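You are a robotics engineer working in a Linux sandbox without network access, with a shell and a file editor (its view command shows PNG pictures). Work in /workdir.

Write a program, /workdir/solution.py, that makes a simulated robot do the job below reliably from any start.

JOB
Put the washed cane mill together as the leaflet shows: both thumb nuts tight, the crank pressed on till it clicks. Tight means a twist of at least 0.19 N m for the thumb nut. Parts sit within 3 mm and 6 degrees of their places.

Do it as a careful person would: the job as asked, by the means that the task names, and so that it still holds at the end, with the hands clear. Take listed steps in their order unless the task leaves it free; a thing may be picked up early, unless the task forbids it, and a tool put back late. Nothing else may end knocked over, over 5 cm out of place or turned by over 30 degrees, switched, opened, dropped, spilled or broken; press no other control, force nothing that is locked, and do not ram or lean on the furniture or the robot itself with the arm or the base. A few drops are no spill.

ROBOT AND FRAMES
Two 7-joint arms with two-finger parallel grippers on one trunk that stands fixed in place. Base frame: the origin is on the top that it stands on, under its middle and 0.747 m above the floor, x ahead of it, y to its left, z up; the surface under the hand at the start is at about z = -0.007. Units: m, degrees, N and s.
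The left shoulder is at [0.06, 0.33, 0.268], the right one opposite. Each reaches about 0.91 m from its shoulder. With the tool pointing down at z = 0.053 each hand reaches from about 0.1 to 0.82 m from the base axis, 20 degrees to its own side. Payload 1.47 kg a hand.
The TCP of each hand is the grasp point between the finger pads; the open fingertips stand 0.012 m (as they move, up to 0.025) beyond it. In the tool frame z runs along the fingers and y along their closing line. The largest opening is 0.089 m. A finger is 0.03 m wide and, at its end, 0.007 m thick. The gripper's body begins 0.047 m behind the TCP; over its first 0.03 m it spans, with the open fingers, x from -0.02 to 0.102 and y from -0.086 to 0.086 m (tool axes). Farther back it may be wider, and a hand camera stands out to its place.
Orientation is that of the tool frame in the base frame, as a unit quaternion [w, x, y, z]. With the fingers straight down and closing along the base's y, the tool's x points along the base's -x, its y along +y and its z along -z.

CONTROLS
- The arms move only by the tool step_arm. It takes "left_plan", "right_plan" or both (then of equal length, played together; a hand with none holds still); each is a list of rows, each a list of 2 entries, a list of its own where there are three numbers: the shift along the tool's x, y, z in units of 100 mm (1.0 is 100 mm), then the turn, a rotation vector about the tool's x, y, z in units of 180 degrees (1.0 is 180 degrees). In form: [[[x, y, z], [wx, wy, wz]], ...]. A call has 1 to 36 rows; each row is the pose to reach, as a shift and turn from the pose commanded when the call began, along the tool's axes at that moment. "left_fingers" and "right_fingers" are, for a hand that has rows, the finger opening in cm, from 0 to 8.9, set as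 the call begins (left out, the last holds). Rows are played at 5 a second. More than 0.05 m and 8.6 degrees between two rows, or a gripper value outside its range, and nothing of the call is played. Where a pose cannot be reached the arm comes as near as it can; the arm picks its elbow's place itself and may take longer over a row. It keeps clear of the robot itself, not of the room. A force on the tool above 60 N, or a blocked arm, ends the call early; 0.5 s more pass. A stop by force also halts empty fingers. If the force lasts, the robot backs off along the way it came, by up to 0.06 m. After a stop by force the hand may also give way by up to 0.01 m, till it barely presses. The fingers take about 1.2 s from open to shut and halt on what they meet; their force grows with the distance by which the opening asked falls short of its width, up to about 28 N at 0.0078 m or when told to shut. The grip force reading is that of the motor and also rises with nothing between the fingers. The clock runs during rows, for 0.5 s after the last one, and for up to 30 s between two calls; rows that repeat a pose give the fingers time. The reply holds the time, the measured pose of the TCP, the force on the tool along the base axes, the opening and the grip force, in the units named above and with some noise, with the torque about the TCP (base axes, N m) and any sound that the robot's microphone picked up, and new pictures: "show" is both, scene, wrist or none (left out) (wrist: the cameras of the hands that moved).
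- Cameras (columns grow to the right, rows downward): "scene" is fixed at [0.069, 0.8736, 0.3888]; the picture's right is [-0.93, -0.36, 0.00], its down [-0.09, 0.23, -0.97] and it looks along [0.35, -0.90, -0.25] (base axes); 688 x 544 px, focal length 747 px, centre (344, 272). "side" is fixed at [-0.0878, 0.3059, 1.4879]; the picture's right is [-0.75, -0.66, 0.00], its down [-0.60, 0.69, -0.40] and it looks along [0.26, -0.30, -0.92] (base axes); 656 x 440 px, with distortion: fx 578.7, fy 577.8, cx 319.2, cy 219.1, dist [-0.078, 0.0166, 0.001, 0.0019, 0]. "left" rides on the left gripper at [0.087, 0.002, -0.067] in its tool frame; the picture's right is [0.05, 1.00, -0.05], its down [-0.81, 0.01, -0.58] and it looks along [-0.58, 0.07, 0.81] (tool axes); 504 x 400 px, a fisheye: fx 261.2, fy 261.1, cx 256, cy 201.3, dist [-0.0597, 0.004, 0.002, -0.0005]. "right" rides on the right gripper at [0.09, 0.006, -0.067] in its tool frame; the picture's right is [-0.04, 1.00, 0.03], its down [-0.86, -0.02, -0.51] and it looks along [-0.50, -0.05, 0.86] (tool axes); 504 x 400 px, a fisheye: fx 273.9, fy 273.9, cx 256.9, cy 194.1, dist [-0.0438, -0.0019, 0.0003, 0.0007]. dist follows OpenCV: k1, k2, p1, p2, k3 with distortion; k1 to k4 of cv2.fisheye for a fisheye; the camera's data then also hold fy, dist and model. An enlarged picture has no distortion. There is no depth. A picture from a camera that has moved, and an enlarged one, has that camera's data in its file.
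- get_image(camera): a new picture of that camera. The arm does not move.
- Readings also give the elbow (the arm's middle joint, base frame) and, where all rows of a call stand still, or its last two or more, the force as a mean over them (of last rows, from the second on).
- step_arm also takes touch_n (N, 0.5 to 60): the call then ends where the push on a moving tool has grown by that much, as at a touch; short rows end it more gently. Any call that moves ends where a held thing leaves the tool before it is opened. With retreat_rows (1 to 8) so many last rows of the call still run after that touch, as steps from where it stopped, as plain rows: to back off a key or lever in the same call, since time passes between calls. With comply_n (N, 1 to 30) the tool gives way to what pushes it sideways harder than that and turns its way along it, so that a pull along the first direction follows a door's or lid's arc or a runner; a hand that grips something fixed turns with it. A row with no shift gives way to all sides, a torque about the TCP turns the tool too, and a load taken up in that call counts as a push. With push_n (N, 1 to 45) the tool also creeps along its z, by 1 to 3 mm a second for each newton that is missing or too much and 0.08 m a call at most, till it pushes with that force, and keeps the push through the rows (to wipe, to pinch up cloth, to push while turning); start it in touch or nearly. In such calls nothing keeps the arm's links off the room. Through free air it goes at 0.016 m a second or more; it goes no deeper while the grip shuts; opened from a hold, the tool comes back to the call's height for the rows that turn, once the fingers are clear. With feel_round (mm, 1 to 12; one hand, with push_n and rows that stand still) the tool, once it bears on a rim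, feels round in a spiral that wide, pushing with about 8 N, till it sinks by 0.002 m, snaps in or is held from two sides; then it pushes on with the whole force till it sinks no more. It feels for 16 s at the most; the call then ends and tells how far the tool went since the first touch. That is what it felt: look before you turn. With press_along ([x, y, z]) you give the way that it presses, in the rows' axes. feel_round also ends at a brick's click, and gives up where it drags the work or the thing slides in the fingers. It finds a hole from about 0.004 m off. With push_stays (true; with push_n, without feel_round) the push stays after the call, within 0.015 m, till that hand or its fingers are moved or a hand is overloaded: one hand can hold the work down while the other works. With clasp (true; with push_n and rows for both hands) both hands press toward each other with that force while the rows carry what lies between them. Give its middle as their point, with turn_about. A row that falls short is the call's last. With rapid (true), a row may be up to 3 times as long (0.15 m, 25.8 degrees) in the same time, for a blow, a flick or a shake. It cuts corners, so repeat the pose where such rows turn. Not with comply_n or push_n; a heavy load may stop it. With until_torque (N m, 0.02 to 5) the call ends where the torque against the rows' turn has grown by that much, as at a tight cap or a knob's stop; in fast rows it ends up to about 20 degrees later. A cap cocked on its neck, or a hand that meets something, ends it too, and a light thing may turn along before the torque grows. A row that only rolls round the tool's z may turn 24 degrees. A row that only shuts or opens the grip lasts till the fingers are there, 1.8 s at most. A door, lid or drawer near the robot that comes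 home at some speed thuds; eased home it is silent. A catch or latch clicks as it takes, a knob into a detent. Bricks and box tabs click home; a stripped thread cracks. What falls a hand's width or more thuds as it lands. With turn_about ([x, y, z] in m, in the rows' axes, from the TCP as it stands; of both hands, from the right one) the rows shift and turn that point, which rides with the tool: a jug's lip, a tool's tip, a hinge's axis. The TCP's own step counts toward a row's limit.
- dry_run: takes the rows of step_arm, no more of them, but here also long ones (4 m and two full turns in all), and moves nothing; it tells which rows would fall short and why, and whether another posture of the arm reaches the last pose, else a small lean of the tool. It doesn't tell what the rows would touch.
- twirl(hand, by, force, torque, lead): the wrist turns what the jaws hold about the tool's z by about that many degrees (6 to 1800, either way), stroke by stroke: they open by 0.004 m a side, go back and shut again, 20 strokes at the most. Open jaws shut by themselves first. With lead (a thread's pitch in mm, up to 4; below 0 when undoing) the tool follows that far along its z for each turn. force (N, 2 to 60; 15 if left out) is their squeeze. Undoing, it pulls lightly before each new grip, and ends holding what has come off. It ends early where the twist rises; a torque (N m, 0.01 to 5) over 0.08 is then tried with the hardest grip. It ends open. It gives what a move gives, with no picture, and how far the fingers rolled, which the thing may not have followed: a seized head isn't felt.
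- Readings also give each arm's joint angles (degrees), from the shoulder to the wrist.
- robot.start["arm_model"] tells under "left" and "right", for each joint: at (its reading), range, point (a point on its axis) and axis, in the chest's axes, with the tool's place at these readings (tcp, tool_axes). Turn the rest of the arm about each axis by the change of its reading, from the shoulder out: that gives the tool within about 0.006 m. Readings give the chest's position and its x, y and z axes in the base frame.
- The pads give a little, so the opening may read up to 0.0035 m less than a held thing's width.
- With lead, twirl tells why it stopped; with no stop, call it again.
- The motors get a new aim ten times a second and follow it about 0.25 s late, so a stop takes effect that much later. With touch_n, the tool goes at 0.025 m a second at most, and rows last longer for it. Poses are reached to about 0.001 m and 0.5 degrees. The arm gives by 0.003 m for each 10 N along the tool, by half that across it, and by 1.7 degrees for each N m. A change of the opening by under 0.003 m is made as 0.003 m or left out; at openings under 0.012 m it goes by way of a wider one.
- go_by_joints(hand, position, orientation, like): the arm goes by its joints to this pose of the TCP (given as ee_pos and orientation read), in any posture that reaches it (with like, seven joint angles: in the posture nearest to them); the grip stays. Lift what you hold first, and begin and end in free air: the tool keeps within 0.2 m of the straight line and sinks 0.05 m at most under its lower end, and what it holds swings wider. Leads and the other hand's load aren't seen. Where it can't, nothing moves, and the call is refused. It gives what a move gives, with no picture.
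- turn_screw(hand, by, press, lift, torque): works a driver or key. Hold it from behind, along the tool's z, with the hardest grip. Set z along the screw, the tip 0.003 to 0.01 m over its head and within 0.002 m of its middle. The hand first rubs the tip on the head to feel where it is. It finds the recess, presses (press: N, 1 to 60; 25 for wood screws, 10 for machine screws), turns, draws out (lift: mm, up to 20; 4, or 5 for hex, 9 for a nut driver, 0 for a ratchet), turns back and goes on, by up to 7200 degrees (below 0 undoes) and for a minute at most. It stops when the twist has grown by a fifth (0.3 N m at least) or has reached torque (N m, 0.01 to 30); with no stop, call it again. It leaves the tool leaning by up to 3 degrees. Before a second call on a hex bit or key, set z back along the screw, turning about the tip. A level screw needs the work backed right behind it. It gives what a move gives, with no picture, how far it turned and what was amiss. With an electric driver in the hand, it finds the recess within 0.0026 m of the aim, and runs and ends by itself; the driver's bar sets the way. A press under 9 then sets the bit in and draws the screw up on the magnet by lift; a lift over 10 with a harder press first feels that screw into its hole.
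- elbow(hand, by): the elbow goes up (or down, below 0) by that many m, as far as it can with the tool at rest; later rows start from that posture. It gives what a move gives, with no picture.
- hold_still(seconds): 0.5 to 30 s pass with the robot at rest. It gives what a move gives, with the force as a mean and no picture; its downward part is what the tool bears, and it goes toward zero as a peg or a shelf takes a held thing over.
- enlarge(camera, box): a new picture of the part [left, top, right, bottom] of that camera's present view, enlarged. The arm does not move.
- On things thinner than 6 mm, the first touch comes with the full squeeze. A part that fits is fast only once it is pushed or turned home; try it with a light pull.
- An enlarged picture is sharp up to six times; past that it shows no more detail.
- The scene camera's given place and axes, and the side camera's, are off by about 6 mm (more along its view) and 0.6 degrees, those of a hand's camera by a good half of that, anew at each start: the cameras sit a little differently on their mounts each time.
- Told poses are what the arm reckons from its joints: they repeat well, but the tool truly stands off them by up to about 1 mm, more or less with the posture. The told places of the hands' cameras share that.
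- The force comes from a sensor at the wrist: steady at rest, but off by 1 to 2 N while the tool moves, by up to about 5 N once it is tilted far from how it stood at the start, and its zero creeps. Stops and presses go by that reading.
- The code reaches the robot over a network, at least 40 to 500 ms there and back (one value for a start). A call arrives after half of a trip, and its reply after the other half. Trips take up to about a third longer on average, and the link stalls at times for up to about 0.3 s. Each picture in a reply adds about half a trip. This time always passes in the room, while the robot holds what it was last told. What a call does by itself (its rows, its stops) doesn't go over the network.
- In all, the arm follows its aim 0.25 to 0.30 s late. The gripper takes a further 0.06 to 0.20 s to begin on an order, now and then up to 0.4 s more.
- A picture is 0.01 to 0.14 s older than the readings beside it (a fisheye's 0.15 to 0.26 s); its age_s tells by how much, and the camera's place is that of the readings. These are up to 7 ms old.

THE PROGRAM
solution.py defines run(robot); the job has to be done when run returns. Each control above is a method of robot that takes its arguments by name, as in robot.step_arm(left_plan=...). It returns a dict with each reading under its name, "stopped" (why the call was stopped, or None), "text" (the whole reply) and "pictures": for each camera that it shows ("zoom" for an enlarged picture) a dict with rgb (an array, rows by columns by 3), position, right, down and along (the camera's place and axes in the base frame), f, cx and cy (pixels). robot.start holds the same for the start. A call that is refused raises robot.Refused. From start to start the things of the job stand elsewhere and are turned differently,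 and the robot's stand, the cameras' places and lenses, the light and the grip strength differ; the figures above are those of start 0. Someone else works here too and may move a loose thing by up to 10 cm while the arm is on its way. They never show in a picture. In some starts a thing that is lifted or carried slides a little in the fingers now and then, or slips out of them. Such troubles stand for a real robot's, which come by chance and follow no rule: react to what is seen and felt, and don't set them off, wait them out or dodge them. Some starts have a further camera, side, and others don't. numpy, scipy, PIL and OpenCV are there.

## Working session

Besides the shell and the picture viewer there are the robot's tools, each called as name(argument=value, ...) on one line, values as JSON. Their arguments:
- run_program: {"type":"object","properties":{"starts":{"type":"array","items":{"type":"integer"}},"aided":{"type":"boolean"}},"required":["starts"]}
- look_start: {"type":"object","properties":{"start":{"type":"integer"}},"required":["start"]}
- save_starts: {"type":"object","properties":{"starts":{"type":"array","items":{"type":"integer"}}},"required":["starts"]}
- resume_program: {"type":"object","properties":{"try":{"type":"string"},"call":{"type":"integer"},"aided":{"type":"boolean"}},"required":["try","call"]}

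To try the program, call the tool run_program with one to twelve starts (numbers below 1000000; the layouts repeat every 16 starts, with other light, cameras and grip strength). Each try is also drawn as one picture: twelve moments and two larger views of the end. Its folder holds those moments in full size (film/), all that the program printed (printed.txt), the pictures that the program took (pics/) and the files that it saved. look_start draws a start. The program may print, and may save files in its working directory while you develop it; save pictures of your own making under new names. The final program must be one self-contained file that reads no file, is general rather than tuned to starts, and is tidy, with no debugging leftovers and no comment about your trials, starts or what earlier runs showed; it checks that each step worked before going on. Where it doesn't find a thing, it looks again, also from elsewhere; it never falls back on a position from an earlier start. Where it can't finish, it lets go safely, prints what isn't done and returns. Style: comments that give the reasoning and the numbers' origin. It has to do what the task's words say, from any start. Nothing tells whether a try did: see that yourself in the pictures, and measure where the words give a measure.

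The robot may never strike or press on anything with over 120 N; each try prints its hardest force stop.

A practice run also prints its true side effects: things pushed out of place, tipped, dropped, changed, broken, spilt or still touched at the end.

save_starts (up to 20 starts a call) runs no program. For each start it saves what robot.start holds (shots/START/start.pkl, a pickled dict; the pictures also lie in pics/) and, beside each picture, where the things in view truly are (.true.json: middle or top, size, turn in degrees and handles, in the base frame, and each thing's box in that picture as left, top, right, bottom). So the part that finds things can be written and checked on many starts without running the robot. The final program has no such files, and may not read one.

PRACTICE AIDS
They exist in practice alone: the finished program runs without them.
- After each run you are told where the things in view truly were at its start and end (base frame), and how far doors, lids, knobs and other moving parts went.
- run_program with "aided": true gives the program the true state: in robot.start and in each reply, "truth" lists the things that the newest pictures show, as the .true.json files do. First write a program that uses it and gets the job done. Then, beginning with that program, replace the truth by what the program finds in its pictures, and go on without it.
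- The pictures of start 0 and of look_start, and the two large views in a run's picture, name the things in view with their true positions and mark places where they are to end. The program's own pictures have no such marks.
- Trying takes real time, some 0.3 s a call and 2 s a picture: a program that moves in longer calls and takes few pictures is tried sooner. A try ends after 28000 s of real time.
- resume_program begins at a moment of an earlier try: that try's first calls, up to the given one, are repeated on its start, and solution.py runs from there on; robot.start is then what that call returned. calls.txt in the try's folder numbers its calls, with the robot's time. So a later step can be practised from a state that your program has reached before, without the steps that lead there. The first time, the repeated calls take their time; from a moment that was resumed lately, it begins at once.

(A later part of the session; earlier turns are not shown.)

```bash
cd /workdir && wc -l src/*
```

```text
    86 src/a_geom.py
   214 src/b_solids.py
   156 src/c_parts.py
   137 src/d_vision.py
   167 src/e_search.py
   254 src/f_arm.py
   144 src/g_scene.py
   160 src/h_plan.py
   173 src/i_crew.py
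   366 src/j_job.py
  1857 total
```

```bash
cd /workdir && cat src/j_job*
```

```text
# ----------------------------------------------------------------------------
# The job
# ----------------------------------------------------------------------------

HOVER = 0.007       # the last look is taken this far above the first possible touch
GENTLY = 6          # newtons: with the overshoot, just under the 10 that make a part pivot between the pads
CARRIES = 10        # a step is given up after so many
# A part finds its hole from 0.6 mm off. One camera errs mostly along its line of sight, so the tries (mm) spread that way.
TRIES = ((0.2, 0), (1.1, 0), (-0.7, 0), (0.6, 0.7), (0.6, -0.7), (-0.3, 0.7), (-0.3, -0.7), (2, 0), (-1.6, 0), (0.2, 1.4), (0.2, -1.4))
PITCH = 1.25        # mm: the studs are M8
TIGHT = 0.32        # N m: the 0.19 asked for, and twice the 0.06 by which the wrist's reading scatters in a grip


class Job(Crew):
    def __init__(self, robot):
        super().__init__(robot)
        self.steps = leaflet()

    def goal(self, step):
        mill = self.scene.mill
        return pose(mill.T[:3, :3], mill.world(step.place))

    def choose(self, step):
        """The next carry toward this step: straight to its place, by way of the table, or to clear the way."""
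        planners = [Planner(self, part) for part in self.scene.loose() if part.kind is step.kind]
        if not planners:
            raise Trouble(f"no {step.kind.name} is to be seen")
        goal = Stop(self.goal(step), planners[0].turns, final=True)
        carry = cheapest(planner.route([goal]) for planner in planners)
        if carry.cost > 2 * HOP + 2:
            for planner in planners:
                self.locate(planner.part, self.views_round(planner.part, (-120, 0, 120)))
            carry = cheapest(planner.route([goal], list(planner.resting_stops())) for planner in planners)
        if not carry.arm:
            rests = step.kind.rests + step.kind.falls
            carry = cheapest(planner.route([goal], list(planner.resting_stops(rests))) for planner in planners)
        if carry.arm:
            return carry
        wanted = planners[0].part
        ends = np.vstack([Body(wanted.shape, T, wanted.size).world(wanted.shape.skin) for T in (wanted.T, goal.T)])
        for other in sorted(set(self.scene.loose()) - {wanted}, key=lambda other: other.distance(ends).min())[:4]:
            without, mover = Planner(self, wanted, other), Planner(self, other)
            if without.route([goal], list(without.resting_stops())).arm and (carry := mover.route(list(mover.resting_stops()))).arm:
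                return carry
        raise Trouble(f"the fingers can't get at the {step.kind.name}")

    def locate(self, part, views):
        """Fits a part that lies on the table to close pictures; returns the move from its former pose."""
        before, middle = part.T, part.middle
        if not (views := self.scene.showing(part, views, 0.4)):
            return np.eye(4)
        self.scene.likeness(part, views, give=(0.004, 0.004, 0.001))
        log('locate', part.kind.name, part.likeness, part.seen, (part.middle - middle) / MM, 'tilt', angle(part.T[:3, 2], Z), 'z', (part.bottom - self.scene.level) / MM)  #D
        if (twin := self.scene.true_twin(part, views)) is not part and twin.likeness > LIKELY:
            self.scene.parts[self.scene.parts.index(part)] = twin
            raise Trouble(f"the {part.kind.name} looks different from near by")
        if part.likeness < FAINT:
            raise Lost(part, "isn't where it was seen")
        part.square_up()
        if part.kind.turns in (1, 2):
            return part.T @ invert(before)
        return shift(part.middle - middle) @ swing(before[:3, 2], part.T[:3, 2], middle)

    def take(self, carry):
        scene, part, arm, grasp, tool = self.scene, carry.planner.part, carry.arm, carry.grasp, carry.tool
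        lift = carry.planner.lift(part.T)
        arm.settle(grasp.width + 2 * GAP)
        self.travel(arm, shift(lift * Z) @ tool)
        arm.settle()
        self.review(arm, part.middle, part)
        # The last look comes with the pads' corners 15 mm above the part's top: someone may have moved it till then.
        tips = apply(tool, fingertip(grasp.width) * Z)[2] - 0.016 * abs(tool[2, 0])
        for height in (lift, min(part.world(part.shape.skin)[:, 2].max() + 0.015 - tips, lift)):
            if height < lift:
                arm.move(shift(height * Z) @ tool)
            tool = self.locate(part, [arm.close_up(part)]) @ tool
        # The part has been seen better than when the grasp was chosen: the hand may have to stay a little higher.
        rises = np.arange(0, 0.0021, 0.0005)
        room = scene.room(apply(tool, grasp.hand[:, :3]) + rises[:, None, None] * Z, grasp.hand[:, 3], scene.bodies(part))
        if room.max() < -0.0003:
            raise Trouble(f"there is less room round the {part.kind.name} than it seemed")
        tool = shift(rises[np.argmax(room >= -0.0003)] * Z) @ tool
        arm.move(shift((height - 0.008) * Z) @ tool)
        if arm.feel_down(tool, GENTLY, step=0.004):
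            log('touch at pick', (arm.T[:3, 3] - tool[:3, 3]) / MM)  #D
            if arm.T[2, 3] > tool[2, 3] + 0.002:
                raise Trouble(f"the fingers met something on the way to the {part.kind.name}")
            tool = shift(0.001 * Z) @ arm.aim
            arm.move(tool)
        arm.settle(0)
        log('closed', arm.width / MM, 'for', grasp.width / MM, arm.force)  #D
        if not -0.004 < arm.width - grasp.width < 0.003:
            arm.settle(max(arm.width, grasp.width) + 2 * GAP)
            raise Lost(part, "isn't between the fingers")
        # The pads have centred the part and squared it up, so it sits as planned.
        arm.held, arm.hold, arm.grasp = part, invert(tool) @ part.T, grasp
        arm.rise(lift)
        self.measure_hold(arm)

    def measure_hold(self, arm):
        """Sees how the part sits in the hand. It can slide along the pads and pivot round their closing line."""
        part = arm.held
        view = arm.close_up(part)
        before, axes, pivot = arm.T @ arm.hold, arm.T[:3, :3], part.world(arm.grasp.grip.corners.mean(0))

        def tried(move):
            trial = Part(part.kind, move @ before, part.size)
            self.scene.likeness(trial, [view], 0.003, (0.002, 0.0004, 0.001), (1, 3, 2), axes, instead_of=part)
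            return trial

        best = tried(np.eye(4))
        if best.likeness < LIKELY:
            moves = [shift(axes @ (x, 0, z)) for x in (-0.005, 0, 0.005) for z in (-0.005, 0, 0.005, 0.01)]
            moves += [turn(axes[:, 1], degrees, pivot) for degrees in np.arange(-45, 46, np.degrees(0.005 / part.radius))]
            best = max(map(tried, moves), key=lambda trial: trial.likeness)
        log('hold', best.likeness, best.seen, (best.middle - part.middle) @ axes / MM, turn_vector(best.T @ invert(before)) @ axes)  #D
        if best.likeness > FAINT:
            part.T, arm.hold = best.T, invert(arm.T) @ best.T

    def best_pose(self, arm, stops, slack=0.0012):
        """Which of these stops' poses suits the held part best, as it sits in the fingers now."""
        planner, grasp = Planner(self, arm.held), Grasp(arm.grasp.grip, invert(arm.hold), arm.grasp.width)
        costs = np.concatenate([planner.costs(arm, stop, grasp, slack) for stop in stops])
        if np.isinf(costs.min()):
            raise Refusal(f"the {arm.held.kind.name} can't be put there as it is held")
        return np.concatenate([stop.poses for stop in stops])[costs.argmin()]

    def bring(self, arm, stops, slack=0.0012):
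        """Carries the held part to above the best of these stops, and returns the pose that it is to have there."""
        T = self.best_pose(arm, stops, slack)
        self.travel(arm, shift(Planner(self, arm.held).lift(T) * Z) @ T @ invert(arm.hold))
        arm.settle()
        self.measure_hold(arm)
        self.review(arm, T[:3, 3], arm.held)
        return self.best_pose(arm, [Stop(T, 1)], slack)

    def let_go(self, arm):
        part, arm.held = arm.held, None
        arm.settle(arm.grasp.width + 2 * GAP)
        return part

    def set_down(self, arm, stops, slack=0.002):
        T = self.bring(arm, stops, slack)
        arm.move(shift(0.012 * Z) @ T @ invert(arm.hold))
        self.measure_hold(arm)
        arm.move(shift(0.004 * Z) @ T @ invert(arm.hold))
        if not arm.feel_down(shift(-0.008 * Z) @ T @ invert(arm.hold), 3):
            raise Trouble(f"nothing bears the {arm.held.kind.name}")
        log('down', (arm.held.T[:3, 3] - T[:3, 3]) / MM, arm.force)  #D
        self.let_go(arm)
        self.withdraw(arm)

    def withdraw(self, arm):
        height = self.scene.ceiling - min(arm.T[2, 3] - 0.03, arm.held.bottom if arm.held else np.inf)
        if height > 0.003:
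            arm.rise(height)

    def as_seen(self, arm, step, T):
        """The arm stands up to a millimetre off its readings, and its camera with it.
        So the place is found again in that camera, from the mill round it."""
        scene = self.scene
        plate = next(s for s in self.steps if s.kind is TOP_PLATE)
        on_plate = plate.part and step.kind in (BUSH, CRANK)
        host, nominal = (plate.part, self.goal(plate)) if on_plate else (scene.mill, scene.mill.T)
        seen, view = Part(host.kind, nominal, host.size), arm.look(ball(T[:3, 3], 0.065))
        support = fit(seen, [view], scene.bodies(host), 0.003, (0.001, 0.001, 0.0005), (0.15, 0.15, 0.3))
        log('host', support, seen.seen, ((seen.T @ invert(nominal) @ T)[:3, 3] - T[:3, 3]) / MM)  #D
        return seen.T @ invert(nominal) @ T if support > 0.45 and seen.seen > 50 else T

    def fit_part(self, arm, step, stop):
        scene, part, aside = self.scene, arm.held, np.zeros(3)
        if step.kind is SHORT_ROLLER:
            # Its teeth must meet the gaps of the middle roller's, and its body passes those by only a millimetre.
            middle = next(s.part for s in self.steps if s.kind is LONG_ROLLER)
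            stop = Stop(stop.T @ turn(Z, 180 / TEETH - bearing(middle.T[:3, 0] @ scene.mill.T[:3, :3])), TEETH, final=True)
            aside = 0.004 * np.sign(step.place[0]) * scene.mill.T[:3, 0]
        T = self.bring(arm, [stop])
        above = shift((step.entry * part.size * MM + HOVER) * Z)
        arm.move(shift(aside + (part.T[2, 3] - T[2, 3]) * Z) @ T @ invert(arm.hold))
        arm.move(shift(aside) @ above @ T @ invert(arm.hold))
        arm.sounds = ""
        place = self.insert(arm, step, T)
        if step.kind is NUT:
            self.screw_on(arm, place)
        elif step.kind is CRANK:
            self.press_on(arm, place)
        else:
            self.let_go(arm)
            arm.rise(0.035)
            if not self.sits(part, place, [arm.close_up(part)]):
                self.withdraw(arm)
                if not self.sits(part, place, self.views_round(part)):
                    raise Trouble(f"the {part.kind.name} sits askew") if part.likeness > FAINT else Lost(part, "fell out")
        # From here on, the drawing tells its place better than the pictures do.
        part.T = pose((swing(part.T[:3, 2], T[:3, 2]) @ part.T)[:3, :3], T[:3, 3])
        step.part, part.fitted = part, True
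        self.withdraw(arm)

    def lower(self, arm, tool, home, unloaded):
        """Goes down while the part still sinks, since a chamfer often gives way just as the touch ends the move.
        The hand yields to sideways force, whose friction would hold the part up."""
        before = np.inf
        while home < arm.held.T[2, 3] < before - 0.0004:
            before = arm.held.T[2, 3]
            arm.feel_down(shift(-0.002 * Z) @ tool, GENTLY)
            log('in', (0, 0), (arm.T[:3, 3] - tool[:3, 3]) @ np.array([np.cross(Z, arm.T[:3, 1]), arm.T[:3, 1], Z]).T / MM, (arm.force - unloaded) @ arm.T[:3, :3])  #D
            tool = shift(GIVE * (arm.force - unloaded) * [1, 1, 0]) @ tool
        return tool

    def insert(self, arm, step, T):
        """Lowers the held part into its place, which it returns. Where it meets the rim, it tries again close by."""
        part, above = arm.held, shift((step.entry * arm.held.size * MM + 0.003) * Z)
        for x, y in TRIES:
            self.measure_hold(arm)
            place, across = self.as_seen(arm, step, self.best_pose(arm, [Stop(T, 1)], 0.002)), arm.T[:3, 1]
            tool = shift((x * np.cross(Z, across) + y * across) * MM) @ place @ invert(arm.hold)
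            arm.move(above @ tool)
            log('try', (x, y))  #D
            home, unloaded = place[2, 3] + step.proud * MM, arm.force
            tool = self.lower(arm, tool, home, unloaded)
            # Turned parts aren't quite round: one that binds goes in after a small twist.
            for twist in (turn(Z, degrees, place[:3, 3]) for degrees in (7, -7) if not step.kind.turns):
                if part.T[2, 3] > home:
                    with contextlib.suppress(Refusal):
                        self.best_pose(arm, [Stop(twist @ T, 1)], 0.002)
                        log('twist')  #D
                        arm.rise(0.002 + arm.T[2, 3] - arm.aim[2, 3])
                        self.lower(arm, twist @ tool, home, unloaded)
            # The hand may also have got down because the part gave way in the fingers.
            self.measure_hold(arm)
            if part.T[2, 3] < home + 0.0005 and angle(part.T[:3, 2], Z) < 5:
                return place
            arm.rise((above @ tool - arm.aim)[2, 3])
        raise Trouble(f"the {step.kind.name} won't go in")

    def screw_on(self, arm, place):
        """Turns the nut down till the wrist feels it tight. One that binds early or never bites is taken off again."""
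        nut, arm.held = arm.held, None
        if norm(arm.hold[:2, 3]) > 0.001 or angle(arm.hold[:3, 2], -Z) > 2:
            # It has shifted in the fingers, but the wrist has to turn round the stud.
            arm.settle(arm.grasp.width + 2 * GAP)
            arm.hold = invert(arm.grasp.T)
            tool = pose(place[:3, :3], nut.T[:3, 3]) @ arm.grasp.T
            arm.move(turn(Z, bearing(arm.T[:3, 0]) - bearing(tool[:3, 0]), tool[:3, 3]) @ tool)
        set_on = arm.aim  #D
        rolled = 0
        while True:
            reply = arm.call("twirl", hand=arm.side, by=720, force=15, torque=TIGHT, lead=PITCH)
            rolled, proud = rolled + reply["fingers rolled"], (arm.T @ arm.hold)[2, 3] - place[2, 3]
            log('twirl', reply['stopped'], rolled, ((arm.T @ arm.hold)[:3, 3] - place[:3, 3]) / MM, arm.sounds)  #D
            if reply["stopped"] or proud < -0.003 or rolled > 3600:
                break
        if "torque asked for" in (reply["stopped"] or "") and proud < 0.003:
            nut.T = place
            return
        for _ in range(int(rolled // 720) + 2):
            arm.call("twirl", hand=arm.side, by=-720, force=25, lead=-PITCH)
            log('undo', arm.width, (arm.T[2, 3] - set_on[2, 3]) / MM)  #D
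            if arm.width < arm.grasp.width + GAP:
                arm.held = nut
                raise Trouble("the thumb nut didn't run down its thread")
        raise Stuck("a thumb nut neither gets tight nor comes off")

    def press_on(self, arm, place):
        """The pads would slide on the hub before the catch takes, so the shut fingertips press on its top."""
        crank = self.let_go(arm)
        arm.rise(0.035)
        arm.settle(0)
        over = arm.aim
        arm.feel_down(pose(over[:3, :3], place[:3, 3] + (HUB * crank.size * MM + fingertip(0) - 0.003) * Z), 4)
        for force in (15, 25, 35, 45, 45):
            arm.press(force)
            log('press', force, (arm.T[2, 3] - fingertip(0) - place[2, 3]) / MM - HUB * crank.size, arm.sounds)  #D
            if clicked := "snap" in arm.sounds or "click" in arm.sounds:
                break
        arm.move(over)
        arm.settle(WIDEST)
        self.sits(crank, place, [arm.close_up(crank)])
        if not clicked:
            raise Trouble("the crank didn't click")

    def views_round(self, part, sides=(-50, 50)):
        front = -self.scene.mill.T[:3, 1]
        return [self.stand_over(part.middle, 0.38, Z + 0.6 * turn(Z, side)[:3, :3] @ front).close_up(part) for side in sides]

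    def sits(self, part, place, views):
        """Whether the pictures show the part in its place, with a margin to the job's 3 mm and 6 degrees."""
        self.scene.likeness(part, views, give=(0.001, 0.001, 0.003), lean=(2, 2, 5))
        log('sits', part.kind.name, part.likeness, part.seen, (part.T[:3, 3] - place[:3, 3]) / MM, part.turned_from(place))  #D
        askew = angle(part.T[:3, 2], Z) if part.kind.turns == TEETH else part.turned_from(place)
        return part.likeness > FAINT and norm(part.T[:3, 3] - place[:3, 3]) < 0.0028 and askew < 5

    def advance(self, step):
        """Makes one carry toward this step."""
        self.seek()
        if not any(part.kind is step.kind for part in self.scene.loose()):
            self.survey(fallen=True)
        self.checkpoint()  #D
        carry = self.choose(step)
        log('== carry', step.name, '|', carry.planner.part.kind.name, carry.planner.part.middle / MM, carry.arm.side, 'cost', carry.cost, 'w', carry.grasp.grip.width, 'lean', angle(carry.tool[:3, 2], -Z), angle((carry.stop.T @ carry.grasp.T)[:3, 2], -Z), 'final' if carry.stop.final else carry.stop.T[:3, 3])  #D
        self.take(carry)
        if carry.stop.final:
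            self.fit_part(carry.arm, step, carry.stop)
        else:
            self.set_down(carry.arm, [carry.stop])

    def clear_hands(self):
        for arm in self.arms:
            self.withdraw(arm)
            if part := arm.held:
                try:
                    self.set_down(arm, list(Planner(self, part).resting_stops()), slack=0.004)
                except Refusal:
                    # It can't be laid flat as it is held, so it is lowered as it hangs.
                    self.set_down(arm, list(Planner(self, part).resting_stops([pose(part.T[:3, :3])])), slack=0.004)

    def attempt(self, *actions):
        """Does these things in turn, and tells whether all went well."""
        try:
            for action in actions:
                action()
        except Trouble as trouble:
            print("Setback:", trouble)
            log('TROUBLE', trouble)  #D
            if isinstance(trouble, Lost):
                self.scene.forget(trouble.part)
            return False
        return True

    def park_both(self):
        """The arm that is further out goes first, since the other may have to swing past its place."""
        for arm in sorted(self.arms, key=lambda arm: -arm.T[1, 3] * np.sign(arm.shoulder[1])):
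            self.park(arm)

    def look_round(self):
        self.park_both()
        self.find_mill()
        self.calibrate()
        self.survey()

    def assemble(self):
        if not any(self.attempt(self.look_round) for _ in range(3)):
            return
        for step in self.steps:
            for _ in range(CARRIES):
                if not step.part:
                    self.attempt(self.clear_hands, functools.partial(self.advance, step))
            if not step.part:
                return

    def finish(self):
        if not any(self.attempt(self.clear_hands, self.park_both) for _ in range(3)):
            print("Not done: hands clear")
        for step in self.steps:
            if not step.part:
                print("Not done:", step.name)


def run(robot):
    job = Job(robot)
    try:
        job.assemble()
    except Stuck as reason:
        print("Stopped:", reason)
    finally:
        job.finish()
```

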